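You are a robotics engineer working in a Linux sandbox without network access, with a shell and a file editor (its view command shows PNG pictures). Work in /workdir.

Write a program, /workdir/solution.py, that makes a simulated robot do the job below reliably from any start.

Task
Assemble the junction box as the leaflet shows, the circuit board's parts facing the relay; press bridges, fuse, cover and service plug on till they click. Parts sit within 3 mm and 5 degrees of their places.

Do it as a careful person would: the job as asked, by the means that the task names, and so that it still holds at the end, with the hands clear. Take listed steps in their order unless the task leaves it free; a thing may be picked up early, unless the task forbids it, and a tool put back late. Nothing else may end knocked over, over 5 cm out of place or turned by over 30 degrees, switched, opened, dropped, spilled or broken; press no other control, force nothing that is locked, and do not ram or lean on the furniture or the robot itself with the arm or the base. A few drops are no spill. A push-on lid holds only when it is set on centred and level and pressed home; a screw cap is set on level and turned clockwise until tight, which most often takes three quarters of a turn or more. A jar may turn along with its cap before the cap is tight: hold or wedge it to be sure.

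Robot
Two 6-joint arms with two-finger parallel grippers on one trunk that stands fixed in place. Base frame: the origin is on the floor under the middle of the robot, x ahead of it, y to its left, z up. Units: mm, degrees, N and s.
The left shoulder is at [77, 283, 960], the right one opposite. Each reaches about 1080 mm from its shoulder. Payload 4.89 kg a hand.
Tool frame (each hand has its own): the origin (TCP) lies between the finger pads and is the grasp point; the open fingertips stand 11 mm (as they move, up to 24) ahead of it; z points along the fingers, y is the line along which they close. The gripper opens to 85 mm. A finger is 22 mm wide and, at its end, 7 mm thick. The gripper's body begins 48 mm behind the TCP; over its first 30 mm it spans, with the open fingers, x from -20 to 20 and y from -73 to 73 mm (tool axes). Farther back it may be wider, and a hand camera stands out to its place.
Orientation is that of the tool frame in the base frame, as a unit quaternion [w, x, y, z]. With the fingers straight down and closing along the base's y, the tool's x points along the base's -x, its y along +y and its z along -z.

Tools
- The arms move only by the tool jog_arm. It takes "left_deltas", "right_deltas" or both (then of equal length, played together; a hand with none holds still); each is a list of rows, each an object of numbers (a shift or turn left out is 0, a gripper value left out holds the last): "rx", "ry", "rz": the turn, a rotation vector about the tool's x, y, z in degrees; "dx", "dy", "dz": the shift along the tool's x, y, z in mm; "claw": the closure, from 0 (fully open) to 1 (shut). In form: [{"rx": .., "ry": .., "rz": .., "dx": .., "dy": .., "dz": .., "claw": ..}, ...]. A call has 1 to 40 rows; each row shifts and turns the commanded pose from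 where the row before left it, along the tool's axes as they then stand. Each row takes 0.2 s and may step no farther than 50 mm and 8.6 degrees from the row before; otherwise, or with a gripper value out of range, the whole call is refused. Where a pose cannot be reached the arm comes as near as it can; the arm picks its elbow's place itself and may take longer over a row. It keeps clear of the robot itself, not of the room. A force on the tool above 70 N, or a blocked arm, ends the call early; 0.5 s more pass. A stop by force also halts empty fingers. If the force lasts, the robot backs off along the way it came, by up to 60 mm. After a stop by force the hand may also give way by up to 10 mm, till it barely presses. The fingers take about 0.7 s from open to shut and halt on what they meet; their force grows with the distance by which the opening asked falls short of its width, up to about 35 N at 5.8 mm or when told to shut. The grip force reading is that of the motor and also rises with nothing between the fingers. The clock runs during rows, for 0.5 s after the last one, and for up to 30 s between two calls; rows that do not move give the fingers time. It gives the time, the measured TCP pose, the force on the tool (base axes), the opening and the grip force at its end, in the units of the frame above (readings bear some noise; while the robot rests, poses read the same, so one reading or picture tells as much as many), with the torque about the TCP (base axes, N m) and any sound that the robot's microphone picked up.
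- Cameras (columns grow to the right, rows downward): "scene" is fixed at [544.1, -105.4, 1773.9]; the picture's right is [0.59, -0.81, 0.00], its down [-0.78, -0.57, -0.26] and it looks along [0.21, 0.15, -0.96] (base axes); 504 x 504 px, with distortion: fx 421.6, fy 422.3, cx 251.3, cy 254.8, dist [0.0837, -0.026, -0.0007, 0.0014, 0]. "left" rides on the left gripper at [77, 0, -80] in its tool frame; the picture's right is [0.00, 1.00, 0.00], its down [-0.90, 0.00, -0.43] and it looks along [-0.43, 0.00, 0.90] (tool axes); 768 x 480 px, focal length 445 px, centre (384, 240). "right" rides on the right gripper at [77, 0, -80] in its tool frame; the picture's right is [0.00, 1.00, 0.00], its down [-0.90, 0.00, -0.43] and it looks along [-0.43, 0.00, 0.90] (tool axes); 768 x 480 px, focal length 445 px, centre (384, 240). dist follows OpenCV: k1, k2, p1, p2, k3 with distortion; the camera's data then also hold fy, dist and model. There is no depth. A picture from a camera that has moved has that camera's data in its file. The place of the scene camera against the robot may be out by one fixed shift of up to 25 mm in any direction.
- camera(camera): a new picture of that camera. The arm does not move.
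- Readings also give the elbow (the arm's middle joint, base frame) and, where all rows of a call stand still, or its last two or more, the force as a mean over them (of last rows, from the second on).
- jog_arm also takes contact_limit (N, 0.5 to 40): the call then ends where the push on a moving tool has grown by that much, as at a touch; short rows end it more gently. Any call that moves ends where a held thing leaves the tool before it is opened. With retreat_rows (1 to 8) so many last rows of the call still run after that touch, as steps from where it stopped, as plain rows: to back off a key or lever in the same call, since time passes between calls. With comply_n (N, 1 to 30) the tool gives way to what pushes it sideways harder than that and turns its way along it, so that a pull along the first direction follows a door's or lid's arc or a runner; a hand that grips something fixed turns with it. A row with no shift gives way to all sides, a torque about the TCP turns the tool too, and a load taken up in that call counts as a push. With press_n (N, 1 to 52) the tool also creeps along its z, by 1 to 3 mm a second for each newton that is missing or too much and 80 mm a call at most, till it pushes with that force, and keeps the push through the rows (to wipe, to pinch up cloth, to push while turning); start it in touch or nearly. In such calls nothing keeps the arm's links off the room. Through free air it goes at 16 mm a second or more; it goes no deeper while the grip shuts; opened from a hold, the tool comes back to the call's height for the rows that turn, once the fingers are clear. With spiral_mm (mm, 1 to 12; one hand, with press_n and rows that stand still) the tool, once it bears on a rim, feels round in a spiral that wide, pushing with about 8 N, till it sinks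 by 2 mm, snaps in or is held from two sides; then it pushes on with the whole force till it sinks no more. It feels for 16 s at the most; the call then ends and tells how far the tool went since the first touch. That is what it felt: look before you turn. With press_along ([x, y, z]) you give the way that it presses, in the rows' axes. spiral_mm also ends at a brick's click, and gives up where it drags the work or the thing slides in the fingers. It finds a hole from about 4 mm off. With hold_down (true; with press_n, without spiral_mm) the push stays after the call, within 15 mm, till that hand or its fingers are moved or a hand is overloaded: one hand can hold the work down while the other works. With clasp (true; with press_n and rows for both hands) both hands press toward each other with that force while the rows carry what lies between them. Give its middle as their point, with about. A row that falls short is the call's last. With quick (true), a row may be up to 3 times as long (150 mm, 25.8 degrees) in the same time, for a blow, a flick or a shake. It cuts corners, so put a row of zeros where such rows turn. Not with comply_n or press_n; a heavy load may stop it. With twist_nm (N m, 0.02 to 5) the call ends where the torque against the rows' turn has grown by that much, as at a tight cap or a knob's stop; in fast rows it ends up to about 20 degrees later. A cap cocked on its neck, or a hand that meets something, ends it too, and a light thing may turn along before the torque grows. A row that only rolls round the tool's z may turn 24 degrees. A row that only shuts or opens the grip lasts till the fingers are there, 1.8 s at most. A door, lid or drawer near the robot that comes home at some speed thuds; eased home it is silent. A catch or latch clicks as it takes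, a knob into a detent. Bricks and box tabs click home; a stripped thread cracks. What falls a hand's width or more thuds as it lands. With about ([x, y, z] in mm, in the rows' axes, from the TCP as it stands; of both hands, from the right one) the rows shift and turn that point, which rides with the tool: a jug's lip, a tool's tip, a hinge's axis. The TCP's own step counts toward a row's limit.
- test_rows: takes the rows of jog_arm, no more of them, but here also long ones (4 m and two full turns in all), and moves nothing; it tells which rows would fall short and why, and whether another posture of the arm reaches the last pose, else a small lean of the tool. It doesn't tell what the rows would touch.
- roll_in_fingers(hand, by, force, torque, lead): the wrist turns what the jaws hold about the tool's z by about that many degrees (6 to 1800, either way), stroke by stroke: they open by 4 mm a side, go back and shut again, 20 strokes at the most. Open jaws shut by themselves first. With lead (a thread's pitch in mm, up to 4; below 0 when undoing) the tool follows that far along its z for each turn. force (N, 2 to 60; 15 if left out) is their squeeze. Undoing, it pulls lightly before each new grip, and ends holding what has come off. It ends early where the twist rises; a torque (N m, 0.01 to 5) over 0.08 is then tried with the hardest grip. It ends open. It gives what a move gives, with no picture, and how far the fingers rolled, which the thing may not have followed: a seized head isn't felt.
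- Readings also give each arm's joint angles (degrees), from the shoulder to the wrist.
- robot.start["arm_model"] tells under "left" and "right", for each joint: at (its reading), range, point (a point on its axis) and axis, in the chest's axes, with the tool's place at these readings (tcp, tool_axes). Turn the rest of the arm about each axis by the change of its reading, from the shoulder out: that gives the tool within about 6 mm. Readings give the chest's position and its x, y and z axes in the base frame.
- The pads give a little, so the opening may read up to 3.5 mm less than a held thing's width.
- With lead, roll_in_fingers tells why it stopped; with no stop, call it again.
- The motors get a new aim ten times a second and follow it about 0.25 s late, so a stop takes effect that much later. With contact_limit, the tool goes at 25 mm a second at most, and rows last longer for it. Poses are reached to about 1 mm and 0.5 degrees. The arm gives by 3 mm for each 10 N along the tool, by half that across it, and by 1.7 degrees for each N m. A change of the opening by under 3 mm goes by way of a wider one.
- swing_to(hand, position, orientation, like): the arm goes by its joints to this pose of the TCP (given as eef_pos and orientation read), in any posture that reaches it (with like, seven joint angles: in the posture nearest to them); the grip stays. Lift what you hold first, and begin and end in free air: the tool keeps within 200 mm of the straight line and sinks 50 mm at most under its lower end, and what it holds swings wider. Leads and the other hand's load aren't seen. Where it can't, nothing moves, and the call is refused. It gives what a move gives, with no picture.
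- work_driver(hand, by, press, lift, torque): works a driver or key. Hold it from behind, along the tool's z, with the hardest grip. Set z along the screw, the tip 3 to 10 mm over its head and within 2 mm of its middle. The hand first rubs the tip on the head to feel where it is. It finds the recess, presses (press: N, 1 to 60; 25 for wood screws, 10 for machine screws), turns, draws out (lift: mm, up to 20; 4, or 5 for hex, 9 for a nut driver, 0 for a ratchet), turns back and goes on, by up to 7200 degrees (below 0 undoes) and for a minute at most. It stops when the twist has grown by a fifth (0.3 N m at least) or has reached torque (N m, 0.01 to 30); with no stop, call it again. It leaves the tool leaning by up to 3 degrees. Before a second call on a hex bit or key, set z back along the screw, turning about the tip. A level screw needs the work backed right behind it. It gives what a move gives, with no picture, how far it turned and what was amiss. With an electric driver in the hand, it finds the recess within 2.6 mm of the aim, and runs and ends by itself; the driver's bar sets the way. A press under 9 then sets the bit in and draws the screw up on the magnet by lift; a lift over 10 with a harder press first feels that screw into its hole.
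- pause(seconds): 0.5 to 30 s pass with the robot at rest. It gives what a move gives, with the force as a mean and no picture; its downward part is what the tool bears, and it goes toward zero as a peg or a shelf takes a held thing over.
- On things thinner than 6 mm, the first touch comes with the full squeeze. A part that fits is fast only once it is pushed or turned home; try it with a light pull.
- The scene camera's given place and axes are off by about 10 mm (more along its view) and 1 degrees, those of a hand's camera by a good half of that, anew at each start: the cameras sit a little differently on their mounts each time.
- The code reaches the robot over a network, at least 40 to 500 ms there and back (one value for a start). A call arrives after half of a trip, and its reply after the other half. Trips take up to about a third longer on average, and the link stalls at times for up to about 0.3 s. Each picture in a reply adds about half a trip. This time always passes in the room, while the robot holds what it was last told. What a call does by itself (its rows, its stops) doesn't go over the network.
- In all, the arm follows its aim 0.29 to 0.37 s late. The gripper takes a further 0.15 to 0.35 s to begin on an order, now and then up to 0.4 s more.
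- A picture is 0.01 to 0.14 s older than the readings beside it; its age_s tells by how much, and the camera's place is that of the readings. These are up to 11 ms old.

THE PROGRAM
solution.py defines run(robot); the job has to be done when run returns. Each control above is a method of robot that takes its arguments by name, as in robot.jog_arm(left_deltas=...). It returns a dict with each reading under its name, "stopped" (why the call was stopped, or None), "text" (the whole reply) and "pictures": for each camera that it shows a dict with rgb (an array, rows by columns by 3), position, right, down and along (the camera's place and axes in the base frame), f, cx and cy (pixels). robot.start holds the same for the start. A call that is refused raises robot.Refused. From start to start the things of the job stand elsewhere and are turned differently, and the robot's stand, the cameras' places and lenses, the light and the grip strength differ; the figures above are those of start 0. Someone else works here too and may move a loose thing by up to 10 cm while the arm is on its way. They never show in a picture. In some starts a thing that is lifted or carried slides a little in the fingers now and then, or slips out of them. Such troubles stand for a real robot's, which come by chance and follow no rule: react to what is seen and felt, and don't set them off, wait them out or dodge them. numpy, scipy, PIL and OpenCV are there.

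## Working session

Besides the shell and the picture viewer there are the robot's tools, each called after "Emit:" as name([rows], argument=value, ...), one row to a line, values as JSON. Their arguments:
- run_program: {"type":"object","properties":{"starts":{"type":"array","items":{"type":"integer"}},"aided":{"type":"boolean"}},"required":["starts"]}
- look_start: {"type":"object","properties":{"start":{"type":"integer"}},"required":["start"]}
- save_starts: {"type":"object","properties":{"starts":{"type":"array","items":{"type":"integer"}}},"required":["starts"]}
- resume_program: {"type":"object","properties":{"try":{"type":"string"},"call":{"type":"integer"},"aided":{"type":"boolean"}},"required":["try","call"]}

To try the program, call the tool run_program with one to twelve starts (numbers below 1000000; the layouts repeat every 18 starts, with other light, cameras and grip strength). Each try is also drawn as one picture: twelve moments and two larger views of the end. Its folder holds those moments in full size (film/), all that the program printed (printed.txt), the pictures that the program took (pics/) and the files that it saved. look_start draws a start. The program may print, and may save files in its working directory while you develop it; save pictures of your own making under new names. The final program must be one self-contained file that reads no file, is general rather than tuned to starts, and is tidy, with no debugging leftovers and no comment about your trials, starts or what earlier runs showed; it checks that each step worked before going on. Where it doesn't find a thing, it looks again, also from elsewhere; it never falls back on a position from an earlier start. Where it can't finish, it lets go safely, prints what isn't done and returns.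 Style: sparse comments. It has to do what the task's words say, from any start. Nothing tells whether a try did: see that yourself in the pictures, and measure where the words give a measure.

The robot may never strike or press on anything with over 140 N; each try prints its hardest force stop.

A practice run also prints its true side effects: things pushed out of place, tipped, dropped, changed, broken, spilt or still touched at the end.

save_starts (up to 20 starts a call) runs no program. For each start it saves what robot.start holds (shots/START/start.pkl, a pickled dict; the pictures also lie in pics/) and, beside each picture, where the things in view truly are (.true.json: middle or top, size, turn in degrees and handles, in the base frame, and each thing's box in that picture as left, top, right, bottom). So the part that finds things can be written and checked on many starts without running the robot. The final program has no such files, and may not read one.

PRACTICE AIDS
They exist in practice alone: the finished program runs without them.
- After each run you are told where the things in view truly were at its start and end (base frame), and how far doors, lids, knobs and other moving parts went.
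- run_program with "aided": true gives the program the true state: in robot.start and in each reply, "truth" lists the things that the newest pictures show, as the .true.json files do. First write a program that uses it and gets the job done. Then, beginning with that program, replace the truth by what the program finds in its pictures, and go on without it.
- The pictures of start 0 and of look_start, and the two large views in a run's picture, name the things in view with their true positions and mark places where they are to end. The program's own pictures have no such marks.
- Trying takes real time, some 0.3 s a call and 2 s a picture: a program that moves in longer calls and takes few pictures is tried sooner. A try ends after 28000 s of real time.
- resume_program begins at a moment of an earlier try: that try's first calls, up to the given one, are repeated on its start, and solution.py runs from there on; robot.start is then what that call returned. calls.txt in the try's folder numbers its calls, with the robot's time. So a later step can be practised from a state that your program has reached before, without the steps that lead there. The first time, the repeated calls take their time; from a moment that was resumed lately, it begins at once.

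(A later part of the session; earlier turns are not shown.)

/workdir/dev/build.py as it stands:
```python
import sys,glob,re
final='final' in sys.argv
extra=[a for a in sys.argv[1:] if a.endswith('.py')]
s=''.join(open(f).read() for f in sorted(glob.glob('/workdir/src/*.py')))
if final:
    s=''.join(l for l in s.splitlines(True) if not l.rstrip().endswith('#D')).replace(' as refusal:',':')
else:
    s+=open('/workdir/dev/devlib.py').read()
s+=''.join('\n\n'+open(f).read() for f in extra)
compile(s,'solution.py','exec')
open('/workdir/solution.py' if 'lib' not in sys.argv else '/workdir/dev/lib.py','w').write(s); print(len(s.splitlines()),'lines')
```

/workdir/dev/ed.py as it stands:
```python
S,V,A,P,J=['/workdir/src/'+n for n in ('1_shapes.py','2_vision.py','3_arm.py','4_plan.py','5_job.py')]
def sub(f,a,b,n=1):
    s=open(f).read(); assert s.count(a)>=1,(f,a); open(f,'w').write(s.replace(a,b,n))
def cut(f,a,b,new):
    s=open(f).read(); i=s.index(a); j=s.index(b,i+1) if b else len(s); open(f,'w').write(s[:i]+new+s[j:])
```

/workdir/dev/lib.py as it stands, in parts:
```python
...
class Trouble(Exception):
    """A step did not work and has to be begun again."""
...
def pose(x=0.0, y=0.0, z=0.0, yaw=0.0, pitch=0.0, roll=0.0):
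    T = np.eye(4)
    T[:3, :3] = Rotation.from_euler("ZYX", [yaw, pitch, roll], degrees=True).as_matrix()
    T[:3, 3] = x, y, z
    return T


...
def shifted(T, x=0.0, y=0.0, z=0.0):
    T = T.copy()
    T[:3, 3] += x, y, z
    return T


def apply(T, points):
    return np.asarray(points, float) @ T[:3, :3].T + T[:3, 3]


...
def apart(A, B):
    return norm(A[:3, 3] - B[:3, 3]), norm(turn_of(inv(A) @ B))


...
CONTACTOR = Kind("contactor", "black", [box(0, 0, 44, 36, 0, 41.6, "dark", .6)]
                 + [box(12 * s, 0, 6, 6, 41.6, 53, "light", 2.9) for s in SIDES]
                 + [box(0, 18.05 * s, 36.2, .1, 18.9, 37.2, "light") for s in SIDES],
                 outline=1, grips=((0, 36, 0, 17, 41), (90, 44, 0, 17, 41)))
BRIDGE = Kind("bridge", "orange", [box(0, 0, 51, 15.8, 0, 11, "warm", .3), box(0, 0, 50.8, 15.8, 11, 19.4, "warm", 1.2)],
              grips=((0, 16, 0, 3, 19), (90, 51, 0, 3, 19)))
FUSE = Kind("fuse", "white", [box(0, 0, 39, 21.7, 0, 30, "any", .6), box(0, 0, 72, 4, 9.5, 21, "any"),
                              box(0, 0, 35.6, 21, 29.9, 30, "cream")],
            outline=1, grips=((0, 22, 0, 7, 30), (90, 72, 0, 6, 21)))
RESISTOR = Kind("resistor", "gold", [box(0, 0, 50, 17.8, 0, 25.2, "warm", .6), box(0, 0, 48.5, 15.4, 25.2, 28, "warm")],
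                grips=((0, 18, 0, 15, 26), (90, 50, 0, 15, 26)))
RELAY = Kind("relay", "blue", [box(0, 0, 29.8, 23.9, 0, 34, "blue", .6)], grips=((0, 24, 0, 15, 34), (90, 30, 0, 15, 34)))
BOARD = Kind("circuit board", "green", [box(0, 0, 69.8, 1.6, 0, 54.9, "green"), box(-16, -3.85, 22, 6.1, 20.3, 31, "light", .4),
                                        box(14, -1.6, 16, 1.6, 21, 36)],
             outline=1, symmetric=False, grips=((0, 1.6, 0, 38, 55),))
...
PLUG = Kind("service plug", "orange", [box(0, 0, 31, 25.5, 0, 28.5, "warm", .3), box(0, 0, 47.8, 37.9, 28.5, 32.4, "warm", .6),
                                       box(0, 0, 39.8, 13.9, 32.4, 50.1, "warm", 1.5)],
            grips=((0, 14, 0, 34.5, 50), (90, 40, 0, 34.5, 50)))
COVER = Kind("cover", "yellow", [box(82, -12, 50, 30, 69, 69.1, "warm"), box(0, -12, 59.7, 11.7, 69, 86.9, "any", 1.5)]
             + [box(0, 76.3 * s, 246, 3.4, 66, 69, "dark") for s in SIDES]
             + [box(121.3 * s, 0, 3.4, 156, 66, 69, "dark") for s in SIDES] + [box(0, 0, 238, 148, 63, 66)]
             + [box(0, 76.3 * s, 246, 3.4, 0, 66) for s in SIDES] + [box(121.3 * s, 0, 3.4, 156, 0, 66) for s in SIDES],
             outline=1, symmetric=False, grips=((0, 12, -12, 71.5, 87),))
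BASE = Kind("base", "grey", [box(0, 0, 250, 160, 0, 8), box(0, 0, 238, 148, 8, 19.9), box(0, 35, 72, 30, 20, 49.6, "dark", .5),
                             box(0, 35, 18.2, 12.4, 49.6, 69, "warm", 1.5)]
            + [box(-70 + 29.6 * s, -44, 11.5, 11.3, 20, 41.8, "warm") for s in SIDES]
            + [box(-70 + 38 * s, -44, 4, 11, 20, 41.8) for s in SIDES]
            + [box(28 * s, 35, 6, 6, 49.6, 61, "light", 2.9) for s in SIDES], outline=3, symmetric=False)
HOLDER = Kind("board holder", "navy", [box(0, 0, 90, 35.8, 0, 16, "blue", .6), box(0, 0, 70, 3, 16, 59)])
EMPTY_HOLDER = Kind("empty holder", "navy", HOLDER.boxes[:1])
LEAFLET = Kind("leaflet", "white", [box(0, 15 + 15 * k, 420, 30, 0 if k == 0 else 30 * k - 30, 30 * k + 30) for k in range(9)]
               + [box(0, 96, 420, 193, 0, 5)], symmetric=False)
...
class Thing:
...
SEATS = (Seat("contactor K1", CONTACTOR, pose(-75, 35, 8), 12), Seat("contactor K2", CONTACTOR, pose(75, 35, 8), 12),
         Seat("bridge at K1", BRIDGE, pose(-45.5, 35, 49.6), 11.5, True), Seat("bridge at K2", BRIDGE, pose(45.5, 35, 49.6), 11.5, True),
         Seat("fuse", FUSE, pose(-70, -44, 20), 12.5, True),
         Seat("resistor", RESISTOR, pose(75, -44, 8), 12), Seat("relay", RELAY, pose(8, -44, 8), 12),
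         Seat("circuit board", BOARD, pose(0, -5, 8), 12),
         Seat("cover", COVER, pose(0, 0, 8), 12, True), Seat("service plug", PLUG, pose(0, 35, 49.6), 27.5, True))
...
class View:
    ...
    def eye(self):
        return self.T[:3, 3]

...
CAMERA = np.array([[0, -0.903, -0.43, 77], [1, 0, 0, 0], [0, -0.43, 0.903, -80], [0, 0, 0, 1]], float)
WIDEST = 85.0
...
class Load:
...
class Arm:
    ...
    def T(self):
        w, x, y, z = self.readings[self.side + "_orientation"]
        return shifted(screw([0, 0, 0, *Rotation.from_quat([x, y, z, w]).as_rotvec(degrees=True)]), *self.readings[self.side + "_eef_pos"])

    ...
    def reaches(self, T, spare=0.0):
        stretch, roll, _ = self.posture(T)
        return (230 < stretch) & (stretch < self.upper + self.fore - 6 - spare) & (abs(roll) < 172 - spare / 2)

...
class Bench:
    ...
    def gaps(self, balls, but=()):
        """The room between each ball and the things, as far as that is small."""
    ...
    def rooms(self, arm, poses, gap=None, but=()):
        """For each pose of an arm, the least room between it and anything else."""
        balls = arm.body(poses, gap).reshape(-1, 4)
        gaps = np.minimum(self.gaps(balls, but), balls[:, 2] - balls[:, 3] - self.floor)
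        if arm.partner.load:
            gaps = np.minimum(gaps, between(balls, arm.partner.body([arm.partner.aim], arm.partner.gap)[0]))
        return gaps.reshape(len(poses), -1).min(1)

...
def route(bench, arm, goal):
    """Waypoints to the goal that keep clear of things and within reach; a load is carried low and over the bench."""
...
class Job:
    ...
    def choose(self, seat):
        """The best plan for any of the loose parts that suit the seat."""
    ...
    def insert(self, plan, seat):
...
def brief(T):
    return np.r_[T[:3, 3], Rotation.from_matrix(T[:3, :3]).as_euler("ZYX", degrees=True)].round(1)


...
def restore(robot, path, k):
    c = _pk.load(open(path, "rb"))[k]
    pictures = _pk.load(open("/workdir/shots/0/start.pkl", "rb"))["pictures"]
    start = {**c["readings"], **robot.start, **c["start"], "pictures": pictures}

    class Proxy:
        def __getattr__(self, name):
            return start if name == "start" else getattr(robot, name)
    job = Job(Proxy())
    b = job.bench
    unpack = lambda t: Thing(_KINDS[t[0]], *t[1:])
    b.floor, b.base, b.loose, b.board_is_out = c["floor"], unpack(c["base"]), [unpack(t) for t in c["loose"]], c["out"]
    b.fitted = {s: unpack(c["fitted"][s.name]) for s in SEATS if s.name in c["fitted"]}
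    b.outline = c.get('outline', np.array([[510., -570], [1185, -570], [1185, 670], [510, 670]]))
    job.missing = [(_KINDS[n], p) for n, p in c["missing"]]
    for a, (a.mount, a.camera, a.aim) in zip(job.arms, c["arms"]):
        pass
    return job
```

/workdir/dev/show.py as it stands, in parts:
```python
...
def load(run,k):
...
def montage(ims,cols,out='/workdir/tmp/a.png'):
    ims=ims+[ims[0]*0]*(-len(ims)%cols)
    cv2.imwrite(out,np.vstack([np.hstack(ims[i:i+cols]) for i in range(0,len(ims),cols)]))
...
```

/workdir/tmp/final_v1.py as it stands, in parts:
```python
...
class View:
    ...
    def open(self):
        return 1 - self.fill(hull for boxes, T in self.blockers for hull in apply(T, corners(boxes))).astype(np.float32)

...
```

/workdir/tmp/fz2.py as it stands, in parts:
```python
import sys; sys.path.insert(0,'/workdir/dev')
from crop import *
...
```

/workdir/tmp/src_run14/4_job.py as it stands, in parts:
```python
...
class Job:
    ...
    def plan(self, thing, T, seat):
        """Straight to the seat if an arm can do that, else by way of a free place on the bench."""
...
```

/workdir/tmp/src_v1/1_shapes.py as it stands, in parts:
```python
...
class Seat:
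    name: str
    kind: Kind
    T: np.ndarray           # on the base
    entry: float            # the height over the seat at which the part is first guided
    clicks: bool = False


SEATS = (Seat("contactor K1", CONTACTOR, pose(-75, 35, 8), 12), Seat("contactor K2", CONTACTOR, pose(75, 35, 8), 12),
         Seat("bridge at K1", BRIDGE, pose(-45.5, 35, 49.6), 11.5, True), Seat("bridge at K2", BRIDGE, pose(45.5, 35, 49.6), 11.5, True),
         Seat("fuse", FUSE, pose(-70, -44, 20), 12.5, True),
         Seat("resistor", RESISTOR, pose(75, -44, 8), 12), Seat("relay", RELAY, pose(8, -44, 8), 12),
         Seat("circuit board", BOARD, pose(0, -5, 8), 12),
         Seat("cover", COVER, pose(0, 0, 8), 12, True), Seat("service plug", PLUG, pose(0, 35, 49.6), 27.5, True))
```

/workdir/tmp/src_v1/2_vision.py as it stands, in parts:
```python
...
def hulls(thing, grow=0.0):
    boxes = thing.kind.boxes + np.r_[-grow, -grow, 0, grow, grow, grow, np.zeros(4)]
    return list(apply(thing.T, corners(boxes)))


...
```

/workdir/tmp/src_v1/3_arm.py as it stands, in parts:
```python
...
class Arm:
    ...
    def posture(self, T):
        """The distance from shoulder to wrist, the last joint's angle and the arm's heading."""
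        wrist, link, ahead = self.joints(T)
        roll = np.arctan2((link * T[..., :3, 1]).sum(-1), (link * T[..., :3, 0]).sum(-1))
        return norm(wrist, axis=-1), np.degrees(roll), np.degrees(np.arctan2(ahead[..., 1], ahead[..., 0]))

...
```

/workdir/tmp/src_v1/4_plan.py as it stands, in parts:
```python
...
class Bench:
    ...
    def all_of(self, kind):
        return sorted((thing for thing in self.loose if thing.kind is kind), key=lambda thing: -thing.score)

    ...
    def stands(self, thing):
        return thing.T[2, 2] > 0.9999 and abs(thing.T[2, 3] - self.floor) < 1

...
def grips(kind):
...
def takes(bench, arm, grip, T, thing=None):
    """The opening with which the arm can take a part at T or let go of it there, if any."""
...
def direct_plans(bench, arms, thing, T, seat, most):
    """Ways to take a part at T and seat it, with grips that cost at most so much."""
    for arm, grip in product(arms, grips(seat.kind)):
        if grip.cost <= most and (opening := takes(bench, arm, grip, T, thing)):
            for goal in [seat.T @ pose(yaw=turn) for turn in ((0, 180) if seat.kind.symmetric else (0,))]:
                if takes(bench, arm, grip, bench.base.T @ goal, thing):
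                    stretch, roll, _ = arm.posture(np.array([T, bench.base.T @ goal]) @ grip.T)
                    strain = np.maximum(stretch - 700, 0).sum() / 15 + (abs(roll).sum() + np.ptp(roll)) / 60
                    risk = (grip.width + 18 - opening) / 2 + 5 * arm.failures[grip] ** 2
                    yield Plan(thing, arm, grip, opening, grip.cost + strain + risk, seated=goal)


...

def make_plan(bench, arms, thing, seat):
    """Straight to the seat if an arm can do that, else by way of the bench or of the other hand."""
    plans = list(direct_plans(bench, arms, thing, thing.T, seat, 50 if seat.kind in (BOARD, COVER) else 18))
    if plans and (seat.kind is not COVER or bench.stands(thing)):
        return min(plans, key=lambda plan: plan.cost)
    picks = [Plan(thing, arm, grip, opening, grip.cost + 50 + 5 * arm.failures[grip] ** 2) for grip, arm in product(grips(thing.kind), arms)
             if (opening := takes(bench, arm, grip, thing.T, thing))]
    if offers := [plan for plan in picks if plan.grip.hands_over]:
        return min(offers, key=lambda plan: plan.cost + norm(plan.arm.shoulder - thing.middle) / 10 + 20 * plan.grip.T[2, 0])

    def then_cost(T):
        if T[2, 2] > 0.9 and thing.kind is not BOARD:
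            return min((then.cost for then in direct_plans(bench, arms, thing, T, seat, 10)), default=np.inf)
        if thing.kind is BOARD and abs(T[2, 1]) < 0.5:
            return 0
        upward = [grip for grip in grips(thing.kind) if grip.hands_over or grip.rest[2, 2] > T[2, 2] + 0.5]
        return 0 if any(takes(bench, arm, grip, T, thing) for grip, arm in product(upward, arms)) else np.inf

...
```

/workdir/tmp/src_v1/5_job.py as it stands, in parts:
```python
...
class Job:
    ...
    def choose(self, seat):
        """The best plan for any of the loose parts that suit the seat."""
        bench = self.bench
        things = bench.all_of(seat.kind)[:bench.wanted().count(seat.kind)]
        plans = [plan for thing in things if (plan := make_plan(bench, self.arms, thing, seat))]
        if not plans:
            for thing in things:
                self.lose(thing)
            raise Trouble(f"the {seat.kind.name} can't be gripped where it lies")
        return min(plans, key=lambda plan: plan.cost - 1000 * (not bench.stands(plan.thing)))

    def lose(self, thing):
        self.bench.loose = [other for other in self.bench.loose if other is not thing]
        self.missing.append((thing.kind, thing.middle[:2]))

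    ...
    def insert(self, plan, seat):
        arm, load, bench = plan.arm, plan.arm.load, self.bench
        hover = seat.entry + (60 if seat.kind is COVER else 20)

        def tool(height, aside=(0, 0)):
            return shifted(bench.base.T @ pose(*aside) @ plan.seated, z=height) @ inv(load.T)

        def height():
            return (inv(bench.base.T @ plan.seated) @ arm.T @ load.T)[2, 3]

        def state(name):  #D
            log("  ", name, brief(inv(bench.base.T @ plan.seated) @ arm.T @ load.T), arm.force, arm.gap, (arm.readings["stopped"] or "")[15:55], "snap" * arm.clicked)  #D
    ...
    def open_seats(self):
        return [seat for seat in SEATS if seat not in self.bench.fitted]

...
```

View /workdir/runs/032_start208/film.png

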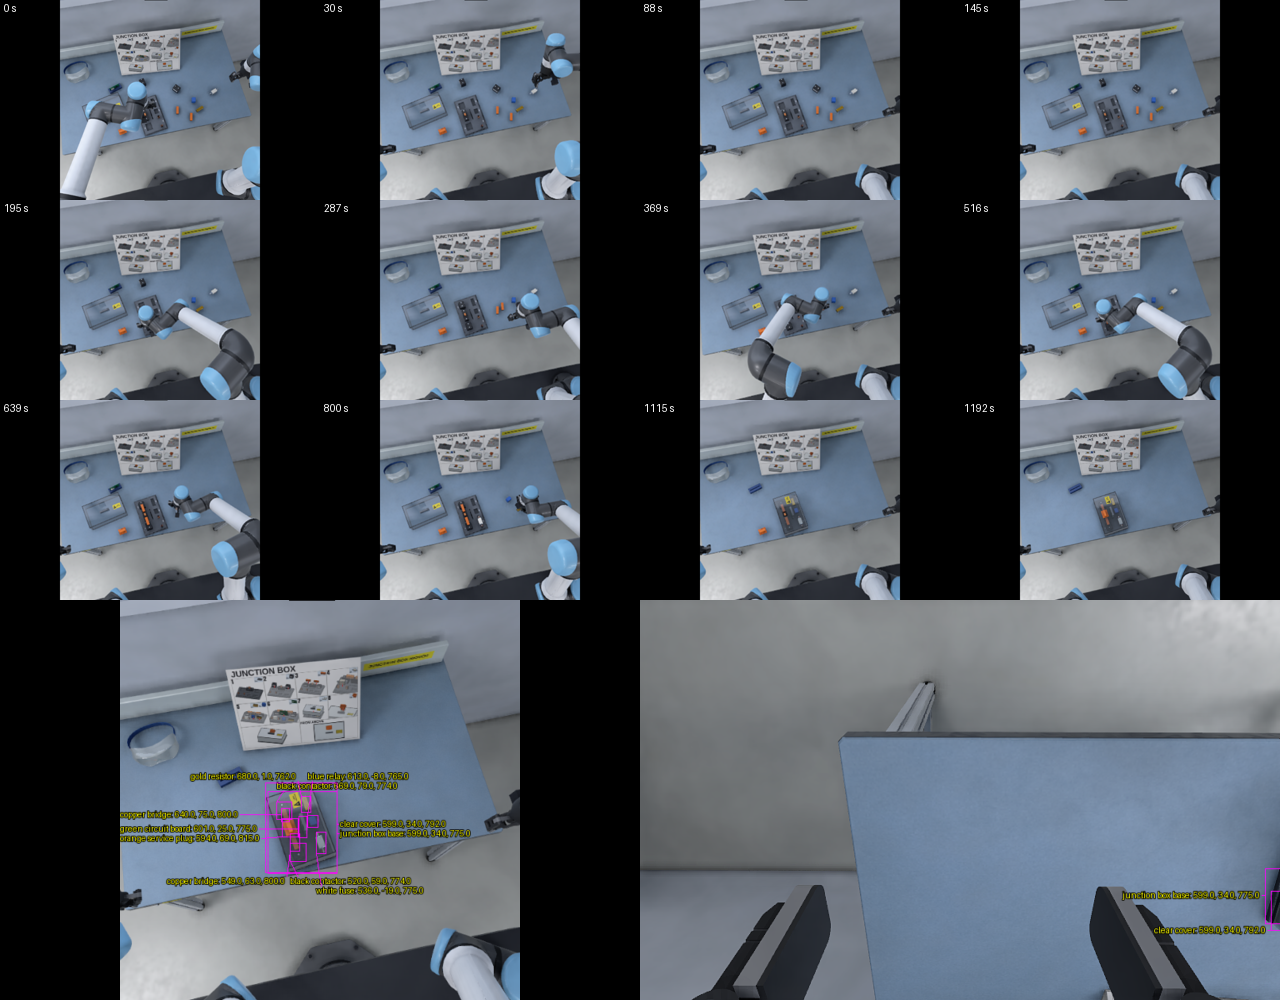

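```bash
cd /workdir && cat > dev/ends.py <<'E'
"""ends.py: stdin lines 'start x y yaw | 10 x (x y z yaw)' in the order of the run's report; prints the worst offsets"""
import sys,numpy as np
names='contactor contactor relay resistor board fuse bridge bridge cover plug'.split()
seats=dict(contactor=[(-75,35,774),(75,35,774)],relay=[(8,-44,765)],resistor=[(75,-44,762)],board=[(0,-9.2,775)],fuse=[(-70,-44,775)],bridge=[(-45.5,35,800),(45.5,35,800)],cover=[(0,0,792)],plug=[(0,35,815)])
for l in sys.stdin:
    v=[float(x) for x in l.replace('|',' ').split()]
    if not v: continue
    st,bx,by,ba=v[:4]; c,s=np.cos(np.radians(ba)),np.sin(np.radians(ba)); res=[]
    for n,(x,y,z,a) in zip(names,np.reshape(v[4:],(10,4))):
        p=np.array([c*(x-bx)+s*(y-by),-s*(x-bx)+c*(y-by),z]); per=360 if n in('board','cover') else 180
        res.append((min(np.linalg.norm(p-q) for q in seats[n]),abs((a-ba+per/2)%per-per/2),n,p))
    w=max(res,key=lambda r:r[0]); print(int(st),'worst %.1f mm (%s), turn %d, board y %.1f'%(w[0],w[2],max(r[1] for r in res),res[4][3][1]))
E
python3 dev/ends.py <<'E'
200 659 78 -92 691 3 774 88 697 153 774 88 615 72 765 88 612 5 762 88 650 79 775 -92 618 150 775 88 692 32 800 88 695 123 800 88 659 78 792 -92 694 77 815 -92
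201 635 86 5 558 115 774 -175 707 129 774 5 647 43 765 -175 714 49 762 -175 636 77 775 5 569 36 775 -175 587 117 800 5 677 125 800 -175 635 86 792 5 632 121 815 5
202 810 118 -93 849 190 774 86 840 40 774 87 765 113 765 -93 761 45 762 87 801 118 775 -93 770 190 775 87 843 70 800 87 848 161 800 -93 810 118 792 -93 845 116 815 87
203 710 42 -93 749 116 774 87 741 -34 774 -93 666 36 765 88 663 -31 762 -93 701 43 775 -93 670 114 775 -93 743 -5 800 87 747 86 800 87 710 42 792 -93 745 41 815 88
204 699 110 175 771 68 774 174 621 83 774 -5 695 155 765 175 629 161 762 -6 700 119 775 175 773 147 775 -5 741 71 800 -5 651 79 800 174 699 110 792 175 696 75 815 175
205 623 54 -90 658 129 774 90 658 -21 774 90 579 46 765 -90 579 -20 762 90 614 55 775 -90 580 124 775 -90 658 9 800 -90 659 100 800 -91 623 54 792 -90 658 54 815 90
206 749 -46 -70 808 -105 774 -70 756 36 774 110 711 -69 765 110 734 -132 762 -70 741 -50 775 -70 684 4 775 110 766 9 800 110 798 -76 800 -70 749 -46 792 -70 782 -34 815 -70
207 691 25 165 755 -27 774 166 610 11 774 166 694 70 765 165 630 87 762 166 694 34 775 165 770 50 775 -14 639 3 800 166 727 -20 800 165 691 25 792 166 683 -9 815 -14
208 599 34 8 669 79 774 -172 520 59 774 8 613 -8 765 8 680 1 762 -172 601 25 775 8 536 -19 775 8 640 75 800 -172 549 63 800 8 599 34 792 8 594 69 815 -172
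209 780 -52 -113 841 4 774 68 784 -135 774 68 736 -42 765 -112 710 -105 762 -112 771 -48 775 -113 766 29 775 -112 829 -23 800 68 794 -108 800 68 780 -52 792 -112 812 -66 815 68
210 753 -16 -77 771 65 774 103 804 -81 774 103 712 -34 765 104 727 -100 762 103 745 -19 775 -77 695 42 775 103 777 36 800 -77 798 -53 800 103 753 -16 792 -77 787 -8 815 103
211 750 130 -84 792 60 774 96 778 209 774 96 706 118 765 -84 714 52 762 96 741 130 775 -84 700 196 775 -84 780 179 800 -84 789 88 800 96 750 130 792 -84 785 134 815 96
E
ls tmp | head -80
```

```text
200 worst 1.3 mm (contactor), turn 0, board y -9.0
201 worst 1.6 mm (contactor), turn 0, board y -9.1
202 worst 1.6 mm (contactor), turn 1, board y -9.0
203 worst 1.0 mm (resistor), turn 1, board y -9.0
204 worst 1.4 mm (contactor), turn 1, board y -9.1
205 worst 1.1 mm (bridge), turn 1, board y -9.0
206 worst 1.1 mm (board), turn 0, board y -8.9
207 worst 1.4 mm (contactor), turn 1, board y -9.5
208 worst 0.8 mm (bridge), turn 0, board y -9.2
209 worst 1.3 mm (bridge), turn 1, board y -9.8
210 worst 1.3 mm (board), turn 1, board y -8.5
211 worst 1.5 mm (fuse), turn 0, board y -9.0
_resume.py
a.png
b.png
cal_l.npy
cal_r.npy
cases
cases2
chaos_cfg.py
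e1.py
e_edge.py
e_rock.py
final_v1.py
fz.py
fz2.py
hold.pkl
hold_res.pkl
m0.png
m1.png
m2.png
o1.txt
o2.txt
old_job.py
s1.txt
src_ctx5_start
src_run14
src_run19
src_run30
src_v1
t_meet.py
wayup.pkl
wayup.py
wayup2.py
wayup3.py
x.py
x_board.py
```

```bash
cd /workdir; cat > tmp/lay.py <<'E'
import json,glob,numpy as np,pickle
from collections import defaultdict
D=defaultdict(list)
for s in range(18):
    got={}
    for k in range(s,78,18):
        for f in glob.glob(f'/workdir/shots/{k}/pics/*.true.json'):
            tr=json.load(open(f)); tr=tr['things'] if isinstance(tr,dict) else tr
            for t in tr:
                if 'centre' in t: got[(t['name'],round(t['centre'][0]/10),round(t['centre'][1]/10))]=t
    for (n,_,_),t in got.items(): D[n].append((*t['centre'][:2],t['yaw']))
    b=[t for (n,_,_),t in got.items() if 'base' in n]; l=[t for (n,_,_),t in got.items() if 'leaflet' in n]
    st=pickle.load(open(f'/workdir/shots/{s}/start.pkl','rb'))
    print(s,b[0]['centre'][:2],b[0]['yaw'],l and (l[0]['centre'][:2],l[0]['yaw']),st['chest position'])
for n,v in D.items(): v=np.array(v); print(n,len(v),v.min(0),v.max(0))
E
python3 tmp/lay.py; cat dev/t_route.py | head -30
```

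```text
0 [845.0, 146.0] -99.0 [] [0.0, 0.0, 959.9]
1 [786.0, 34.0] 10.0 [] [-0.1, 0.1, 959.9]
2 [659.0, 78.0] -92.0 ([936.0, -18.0], -93.0) [-0.2, 0.0, 960.0]
3 [635.0, 86.0] 5.0 [] [-0.1, -0.0, 960.0]
4 [810.0, 118.0] -93.0 [] [0.1, 0.1, 959.9]
5 [710.0, 45.0] -93.0 [] [0.2, 0.1, 959.8]
6 [700.0, 109.0] 175.0 ([960.0, 177.0], -90.0) [0.2, 0.0, 960.0]
7 [625.0, 50.0] -90.0 ([954.0, 97.0], -92.0) [-0.0, -0.0, 960.2]
8 [750.0, -45.0] -70.0 [] [0.0, 0.1, 959.9]
9 [692.0, 25.0] 165.0 ([971.0, 184.0], -88.0) [0.1, 0.2, 960.1]
10 [599.0, 34.0] 8.0 ([1003.0, -38.0], -95.0) [0.1, -0.1, 959.9]
11 [779.0, -53.0] -112.0 [] [0.0, -0.1, 960.0]
12 [753.0, -15.0] -77.0 [] [0.2, -0.1, 960.0]
13 [751.0, 129.0] -84.0 ([1063.0, 197.0], -90.0) [-0.2, 0.0, 959.9]
14 [824.0, 112.0] -98.0 [] [-0.1, -0.1, 960.0]
15 [751.0, 37.0] -22.0 [] [0.0, 0.1, 960.1]
16 [771.0, -1.0] -91.0 [] [-0.0, 0.1, 960.0]
17 [663.0, 59.0] 2.0 ([944.0, -34.0], -89.0) [0.0, 0.1, 960.0]
junction box base 18 [ 599.  -53. -112.] [845. 146. 175.]
black contactor 36 [ 495. -521. -174.] [1058.  178.  177.]
blue relay 18 [ 462. -333. -173.] [957.  77. 176.]
gold resistor 18 [ 500. -453. -102.] [1015.   63.  176.]
green circuit board 18 [ 730.  137. -124.] [978. 422. -52.]
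white fuse 18 [ 482. -423. -123.] [928. 185. 169.]
copper bridge 36 [ 482. -321. -180.] [930.  84. 166.]
clear cover 18 [ 557.  252. -177.] [834. 461. 163.]
orange service plug 18 [ 470.  -33. -179.] [899. 484. 109.]
board holder 16 [ 734.  134. -124.] [970. 422. -52.]
leaflet 7 [936. -38. -95.] [1063.  197.  -88.]
safety goggles 1 [1010.  580.  -78.] [1010.  580.  -78.]
import sys,pickle,glob,time
from show import *
import lib
lib.log=lambda *a:None
class R: pass
RUNS={**{i:f'13.{i}' for i in range(6)},**{i:f'14.{i}' for i in range(6,17)},17:'12.17'}
def world(i):
    r=R(); r.start=pickle.load(open(f'/workdir/shots/{i}/start.pkl','rb')); job=Job(r); b=job.bench
    a,_,st=RUNS[i].partition('.'); meta=pickle.load(open(f'/workdir/runs/{int(a):03d}_start{st}/meta.pkl','rb'))
    m=next(m for m in meta if any(t[0]=='contactor' for t in m['things'] or []))
    for n,T,s in m['things']:
        k=KINDS[n]
        if k is BASE: b.base=Thing(k,T)
        else: b.loose.append(Thing(k,T,s,8*(k is LEAFLET)))
    b.floor=b.base.T[2,3]
    return job
def go(job,arm,goal,tag,stats):
    t=time.time()
    try: w=route(job.bench,arm,goal)
    except Trouble as e:
        print('   NO WAY',tag,brief(arm.aim),brief(goal),job.bench.rooms([arm.aim,goal],arm.balls).round(),arm.posture(np.array([arm.aim,goal]))); arm.aim=goal; return
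    P=np.concatenate([arm.line(A,B,np.linspace(0,1,int(arm.steps(A,B,4,2))+2)) for A,B in zip([arm.aim]+w,w)])
    r=job.bench.rooms(P,arm.balls)
    stats.append((time.time()-t,len(w),r.min(),bool(arm.held)))
    if r.min()<min(11,r[0]-1,r[-1]-1) or not arm.reaches(P).all(): print("   tight",tag,r[[0,-1]].round(),r.min().round(),np.array(arm.posture(P[~arm.reaches(P)]))[:2,:4])
    if '-v' in sys.argv and arm.held: print(tag,[tuple(int(x) for x in T[:3,3]-[0,0,740]) for T in [arm.aim]+w])
    arm.aim=goal
if __name__=='__main__':
  for i in [int(a) for a in sys.argv[1:] if a[0]!='-']:
    job=world(i); b=job.bench; stats=[]; out=[]
```

```bash
cd /workdir && cat > dev/t_synth.py <<'E'
"""t_synth.py a b: dry planning on made-up layouts"""
import sys,pickle,time; sys.path.insert(0,'/workdir/dev')
from show import *
import lib
lib.log=lambda *a:None
class R: pass
r=R(); r.start=pickle.load(open('/workdir/shots/0/start.pkl','rb'))
Arm.T=property(lambda s:s.__dict__.get('aim',np.eye(4)))
Arm.gap=property(lambda s:s.load.gap if s.load else 85.)
def world(seed):
    g=np.random.default_rng(seed); job=Job(r); b=job.bench; U=g.uniform
    for a in job.arms: a.aim=a.rest; a.camera=CAMERA
    x0=U(-70,110); y0=U(-90,110)
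    b.outline=np.array([[420.+x0,-620+y0],[1100+x0,-620+y0],[1100+x0,620+y0],[420+x0,620+y0]])
    b.base=Thing(BASE,pose(700+x0+U(-45,45),40+y0+U(-20,20),740,U(-180,180)),1)
    b.loose=[Thing(LEAFLET,pose(945+x0+U(-10,10),60+y0+U(-100,100),740,-90+U(-5,5)),1,8.)]
    def put(kind,xs,ys,yaws,room):
        for _ in range(3000):
            t=Thing(kind,pose(U(*xs)+x0,U(*ys)+y0,740,U(*yaws)),.9)
            if b.gaps(np.pad(apply(t.T,kind.skin),((0,0),(0,1)))).min()>room: b.loose.append(t); return t
        raise LookupError
    put(COVER,(620,730),(280,400),(-180,180),35)
    h=put(HOLDER,(800,890),(200,330),(-125,-50),35); h.kind=EMPTY_HOLDER
    put(PLUG,(520,830),(0,420),(-180,180),30)
    for k in (CONTACTOR,CONTACTOR,BRIDGE,BRIDGE,FUSE,RESISTOR,RELAY): put(k,(510,930),(-420,120),(-180,180),24)
    b.loose=[t for t in b.loose]+[Thing(BOARD,h.T@pose(z=4),.9)]; b.board_is_out=True
    return job
def go(job,arm,T):
    if not arm.partner.load and apart(arm.partner.aim,arm.partner.rest)[0]>30: route(job.bench,arm.partner,arm.partner.rest); arm.partner.aim=arm.partner.rest
    route(job.bench,arm,T); arm.aim=T
def dry(job):
    b=job.bench; notes=[]
    for seat in SEATS:
        job.now=seat.name
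        for _ in range(4):
            p=job.choose(seat); arm,thing,grip=p.arm,p.thing,p.grip
            tool=lambda back: thing.T@grip.T@pose(z=-back)
            backs=[k for k in ((170,140,110,80) if thing.kind is COVER else (110,90,70,50)) if k>grip.depth+12 and arm.reaches(tool(k)) and b.rooms(arm,[tool(k)],WIDEST)[0]>10]
            job.now=seat.name+' approach'; go(job,arm,tool(backs[0] if backs else grip.depth+22)); arm.aim=tool(0); b.loose.remove(thing)
            arm.load=Load(thing.kind,inv(grip.T),inv(grip.T),grip.width,p.opening,grip.depth)
            poses=[T for z in range(25,100,8) if arm.reaches(T:=shifted(arm.aim,z=z))] or [shifted(arm.aim,z=25)]
            arm.aim=poses[np.argmax(b.rooms(arm,poses)>8)]
            goal=p.staged if p.staged is not None else b.base.T@p.seated
            job.now=seat.name+' carry'; go(job,arm,shifted(goal,z=20 if p.staged is not None else seat.entry+(60 if seat.kind is COVER else 20))@grip.T)
            arm.load=None; arm.aim=goal@grip.T@pose(z=-grip.depth-15)
            if p.staged is None:
                b.fitted[seat]=Thing(seat.kind,goal)
                if grip.cost>20: notes.append(f'{seat.name}:{grip.cost}')
                break
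            notes.append(seat.name+' staged'); b.loose.append(Thing(thing.kind,goal,.9))
        else: raise Trouble('loops')
    return notes
if __name__=='__main__':
  for seed in range(int(sys.argv[1]),int(sys.argv[2])):
    try: job=world(seed)
    except LookupError: continue
    try: n=dry(job); n and print(seed,'ok',n,flush=True)
    except Trouble as e: print(seed,'FAIL',job.now,e,'base',brief(job.bench.base.T)[[0,1,3]],flush=True)
E
export OMP_NUM_THREADS=1 OPENBLAS_NUM_THREADS=1; (timeout 500 python3 dev/t_synth.py 0 50 > tmp/o1.txt 2>&1 &); time timeout 500 python3 dev/t_synth.py 50 100 > tmp/o2.txt 2>&1; sleep 20; cat tmp/o1.txt tmp/o2.txt | cut -c1-170
```

```text
4 FAIL resistor the resistor can't be gripped where it lies base [842.6  35.5  38.6]
9 ok ['fuse staged']
28 ok ['contactor K2 staged', 'fuse staged', 'relay staged']
31 ok ['circuit board staged']
41 ok ['fuse staged', 'resistor staged', 'relay staged']
51 ok ['resistor staged', 'relay staged']
57 ok ['relay staged']
64 ok ['bridge at K2 staged']
66 ok ['contactor K1 staged', 'contactor K2 staged', 'relay staged']
68 ok ['cover staged']
72 ok ['relay staged']
74 FAIL circuit board the circuit board can't be gripped where it lies base [806.9  60.9  23.3]
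76 ok ['fuse staged']
77 ok ['bridge at K2 staged']
79 FAIL cover carry there is no free way for the left arm base [ 833.6  -54.2 -148.5]
81 ok ['cover:24']
82 ok ['contactor K2 staged']
96 ok ['contactor K2 staged']
real	3m51.908s
user	3m49.364s
sys	0m0.962s
```

```bash
cd /workdir && cat > tmp/syn2.py <<'E'
import sys; sys.path.insert(0,'/workdir/dev')
from t_synth import *
ims=[]
for seed in map(int,sys.argv[1:]):
    job=world(seed); b=job.bench
    try: dry(job)
    except Trouble as e: print(seed,job.now,e)
    im=np.full((520,640,3),255,np.uint8); P=lambda p:np.int32(np.c_[320-p[:,1]/2.2,(1250-p[:,0])/2.2])
    cv2.polylines(im,[P(b.outline)],True,(200,150,0))
    for t in b.things:
        for h in hulls(t): cv2.polylines(im,[cv2.convexHull(P(h))],True,(0,0,0))
    for a in job.arms: cv2.circle(im,tuple(P(a.shoulder[None])[0]),int(926/2.2),(0,0,255))
    ims.append(im)
    seat=job.open_seats()[0]
    for t in b.all_of(seat.kind):
        print(' thing',brief(t.T),'picks',[(a.side,g.cost) for g in grips(t.kind) for a in job.arms if takes(b,a,g,t.T,t)][:8])
    print(' seats',[(a.side,g.cost,turn) for g in grips(seat.kind) for a in job.arms for turn in ((0,180) if seat.kind.symmetric else (0,)) if g.cost<70 and takes(b,a,g,b.base.T@seat.T@pose(yaw=turn),(b.all_of(seat.kind) or [None])[0])][:12])
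    for a in job.arms:
        if a.load: print(' at',brief(a.aim),a.posture(a.aim),a.upper+a.fore)
montage(ims,3)
E
python3 tmp/syn2.py 4 74 79
```

```text
4 resistor the resistor can't be gripped where it lies
 seats [('left', 16, 0), ('left', 16, 180), ('left', 18, 180), ('left', 18, 0), ('left', 24, 0), ('right', 24, 0), ('left', 24, 180), ('right', 24, 180), ('left', 26, 180), ('right', 26, 180), ('left', 26, 0), ('right', 26, 0)]
74 circuit board the circuit board can't be gripped where it lies
 seats [('left', 0, 0), ('right', 0, 0), ('left', 0, 0), ('left', 8, 0), ('right', 8, 0), ('left', 8, 0), ('left', 10, 0), ('left', 10, 0), ('left', 16, 0), ('right', 16, 0), ('left', 16, 0), ('left', 16, 0)]
79 cover carry there is no free way for the left arm
 seats [('left', 0, 0), ('right', 0, 0), ('left', 0, 0), ('right', 0, 0), ('right', 8, 0), ('left', 8, 0), ('right', 8, 0), ('left', 10, 0), ('right', 10, 0), ('right', 10, 0), ('left', 16, 0), ('right', 16, 0)]
 at [ 727.8  266.9  860.6 -175.8    0.  -180. ] (np.float64(589.423202438184), np.float64(5.863768421688473), np.float64(-1.6312951737738324)) 816.9736307468829
```

View /workdir/tmp/a.png

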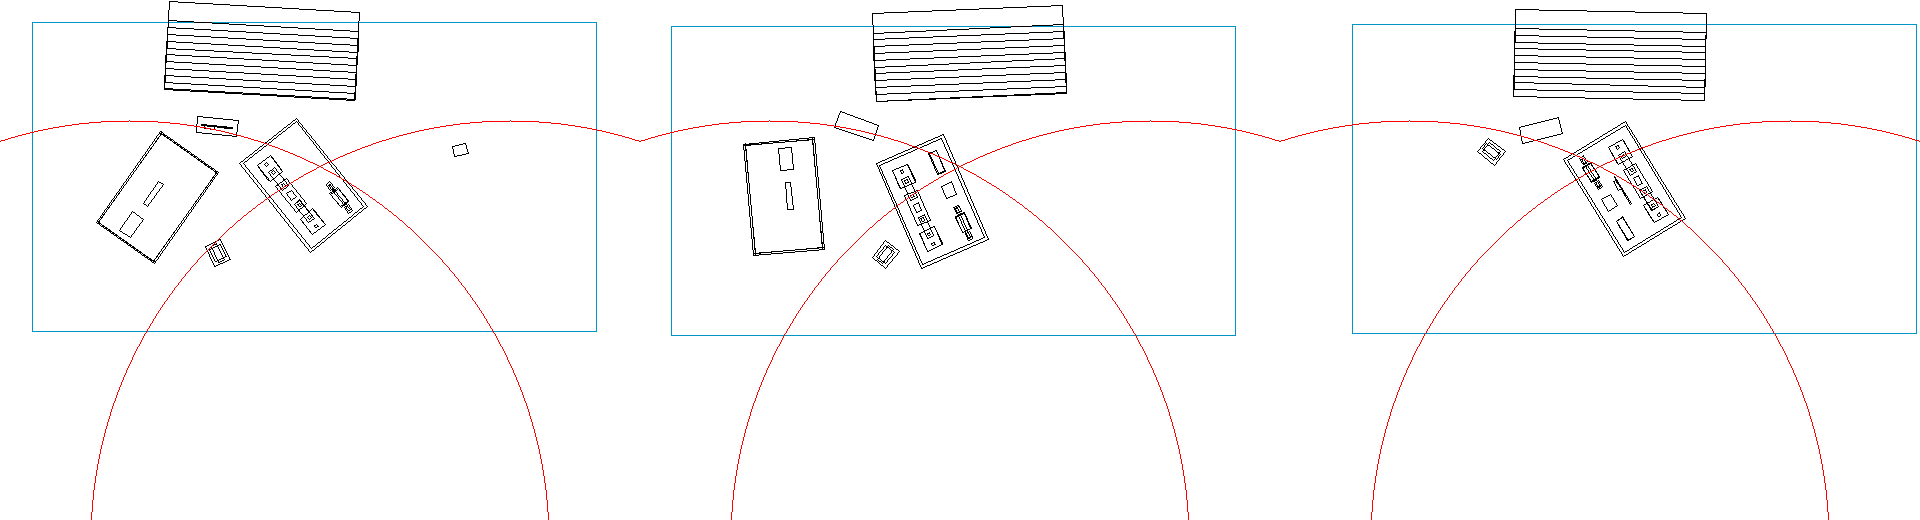

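```bash
cd /workdir && cat > tmp/e1.py <<'E'
from ed import *
sub(S,'''    clicks: bool = False

''','''    clicks: bool = False

    @property
    def hover(self):
        """The height over the seat at which the part's hold is checked."""
        return self.entry + (60 if self.kind is COVER else 20)

''')
sub(J,'''        arm, load, bench = plan.arm, plan.arm.load, self.bench
        hover = seat.entry + (60 if seat.kind is COVER else 20)
''','''        arm, load, bench, hover = plan.arm, plan.arm.load, self.bench, seat.hover
''')
sub(P,'''                if takes(bench, arm, grip, bench.base.T @ goal, thing):
''','''                home = bench.base.T @ goal
                if arm.reaches(shifted(home @ grip.T, z=seat.hover), 4) and takes(bench, arm, grip, home, thing):
''')
sub(P,'arm.posture(np.array([T, bench.base.T @ goal]) @ grip.T)','arm.posture(np.array([T, home]) @ grip.T)')
sub(P,'''def make_plan(bench, arms, thing, seat):
    """Straight to the seat if an arm can do that, else by way of the bench or of the other hand."""
    plans = list(direct_plans(bench, arms, thing, thing.T, seat, 50 if seat.kind in (BOARD, COVER) else 18))
''','''def make_plan(bench, arms, thing, seat, most):
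    """Straight to the seat if an arm can do that with a grip that costs at most so much, else by way of the bench or the other hand."""
    plans = list(direct_plans(bench, arms, thing, thing.T, seat, 50 if seat.kind in (BOARD, COVER) else most))
''')
sub(P,'direct_plans(bench, arms, thing, T, seat, 10)), default','direct_plans(bench, arms, thing, T, seat, most - 8)), default')
sub(J,'''        plans = [plan for thing in things if (plan := make_plan(bench, self.arms, thing, seat))]
        if not plans:
            for thing in things:
                self.lose(thing)
            raise Trouble(f"the {seat.kind.name} can't be gripped where it lies")
        return min(plans, key=lambda plan: plan.cost - 1000 * (not bench.stands(plan.thing)))
''','''        for most in (18, 42):
            if plans := [plan for thing in things if (plan := make_plan(bench, self.arms, thing, seat, most))]:
                return min(plans, key=lambda plan: plan.cost - 1000 * (not bench.stands(plan.thing)))
        for thing in things:
            self.lose(thing)
        raise Trouble(f"the {seat.kind.name} can't be gripped where it lies")
''')
E
PYTHONPATH=dev python3 tmp/e1.py; python3 dev/build.py lib; for s in 4 74 79; do python3 dev/t_synth.py $s $((s+1)); done; cat > tmp/syn3.py <<'E'
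import sys; sys.path.insert(0,'/workdir/dev')
from t_synth import *
job=world(74); b=job.bench; t=b.all_of(BOARD)[0]; print(brief(t.T)); a=job.arms[0]
for g in grips(BOARD):
    if g.cost<75: print(g.cost,brief(g.T),np.round(a.posture(t.T@g.T)),np.round(a.posture(shifted(t.T@g.T,z=25))[0]),takes(b,a,g,t.T,t),takes(b,a,g,b.base.T@SEATS[7].T,t))
E
python3 tmp/syn3.py | grep -v "None None" | awk '{print}' | head -40
```

```text
2179 lines
4 FAIL circuit board the circuit board can't be gripped where it lies base [842.6  35.5  38.6]
74 FAIL circuit board the circuit board can't be gripped where it lies base [806.9  60.9  23.3]
79 ok ['circuit board staged', 'service plug staged']
[ 972.1  227.3  744.  -109.8    0.     0. ]
0 [ -0.   0.  62. 180.   0. 180.] [ 827. -106.   -4.] 830.0 None 19.6
0 [  0.  -0.  62.  -0.   0. 180.] [827.  74.  -4.] 830.0 None 19.6
8 [ -2.2   0.   63.3 180.    8.  180. ] [ 833. -108.   -2.] 836.0 None 19.6
8 [  2.2  -0.   63.3  -0.    8.  180. ] [823.  76.  -6.] 826.0 None 19.6
10 [  2.2   0.   63.3 180.   -8.  180. ] [ 823. -104.   -6.] 826.0 None 19.6
10 [ -2.2   0.   63.3  -0.   -8.  180. ] [833.  72.  -2.] 836.0 None 19.6
16 [ 16.   0.  62. 180.   0. 180.] [ 825. -105.   -5.] 828.0 None 19.6
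16 [ 16.  -0.  62.  -0.   0. 180.] [825.  75.  -5.] 828.0 None 19.6
16 [-16.   0.  62. 180.   0. 180.] [ 830. -107.   -3.] 833.0 None 19.6
16 [-16.  -0.  62.  -0.   0. 180.] [830.  73.  -3.] 833.0 None 19.6
16 [ -4.6   0.   64.1 180.   16.  180. ] [ 841. -111.    1.] 844.0 None 19.6
16 [  4.6  -0.   64.1  -0.   16.  180. ] [819.  78.  -8.] 822.0 None 19.6
18 [  4.6   0.   64.1 180.  -16.  180. ] [ 819. -102.   -8.] 822.0 None 19.6
18 [ -4.6   0.   64.1  -0.  -16.  180. ] [841.  69.   1.] 844.0 None 19.6
24 [ 13.8   0.   63.3 180.    8.  180. ] [ 831. -107.   -2.] 834.0 None 19.6
24 [ 18.2  -0.   63.3  -0.    8.  180. ] [821.  77.  -7.] 824.0 None 19.6
24 [-18.2   0.   63.3 180.    8.  180. ] [ 836. -109.   -1.] 839.0 None 19.6
24 [-13.8  -0.   63.3  -0.    8.  180. ] [824.  75.  -5.] 827.0 None 19.6
24 [ -7.    0.   64.4 180.   24.  180. ] [ 849. -114.    2.] 852.0 None 19.6
26 [ -7.    0.   64.4  -0.  -24.  180. ] [849.  66.   2.] 852.0 None 19.6
26 [ 18.2   0.   63.3 180.   -8.  180. ] [ 821. -103.   -7.] 824.0 None 19.6
26 [ 13.8   0.   63.3  -0.   -8.  180. ] [831.  73.  -2.] 834.0 None 19.6
26 [-13.8   0.   63.3 180.   -8.  180. ] [ 824. -105.   -5.] 827.0 None 19.6
26 [-18.2   0.   63.3  -0.   -8.  180. ] [836.  71.  -1.] 839.0 None 19.6
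32 [ 11.4   0.   64.1 180.   16.  180. ] [ 837. -110.   -0.] 840.0 None 19.6
32 [ 20.6  -0.   64.1  -0.   16.  180. ] [818.  79.  -9.] 821.0 None 19.6
32 [-20.6   0.   64.1 180.   16.  180. ] [ 844. -112.    1.] 847.0 None 19.6
32 [-11.4  -0.   64.1  -0.   16.  180. ] [820.  77.  -7.] 823.0 None 19.6
32 [ -9.2   0.   64.1 180.   32.  180. ] [ 858. -118.    4.] 861.0 None 19.6
34 [ -9.2   0.   64.1  -0.  -32.  180. ] [858.  62.   4.] 861.0 None 19.6
34 [ 20.6   0.   64.1 180.  -16.  180. ] [ 818. -101.   -9.] 821.0 None 19.6
34 [ 11.4   0.   64.1  -0.  -16.  180. ] [837.  70.  -0.] 840.0 None 19.6
34 [-11.4   0.   64.1 180.  -16.  180. ] [ 820. -103.   -7.] 823.0 None 19.6
34 [-20.6   0.   64.1  -0.  -16.  180. ] [844.  68.   1.] 847.0 None 19.6
40 [  9.    0.   64.4 180.   24.  180. ] [ 845. -113.    2.] 848.0 None 19.6
40 [-23.    0.   64.4 180.   24.  180. ] [ 853. -115.    3.] 856.0 None 19.6
40 [-11.2   0.   63.4 180.   40.  180. ] [ 869. -122.    6.] 871.0 None 19.6
42 [-11.2   0.   63.4  -0.  -40.  180. ] [869.  58.   6.] 871.0 None 19.6
42 [  9.    0.   64.4  -0.  -24.  180. ] [845.  67.   2.] 848.0 None 19.6
```

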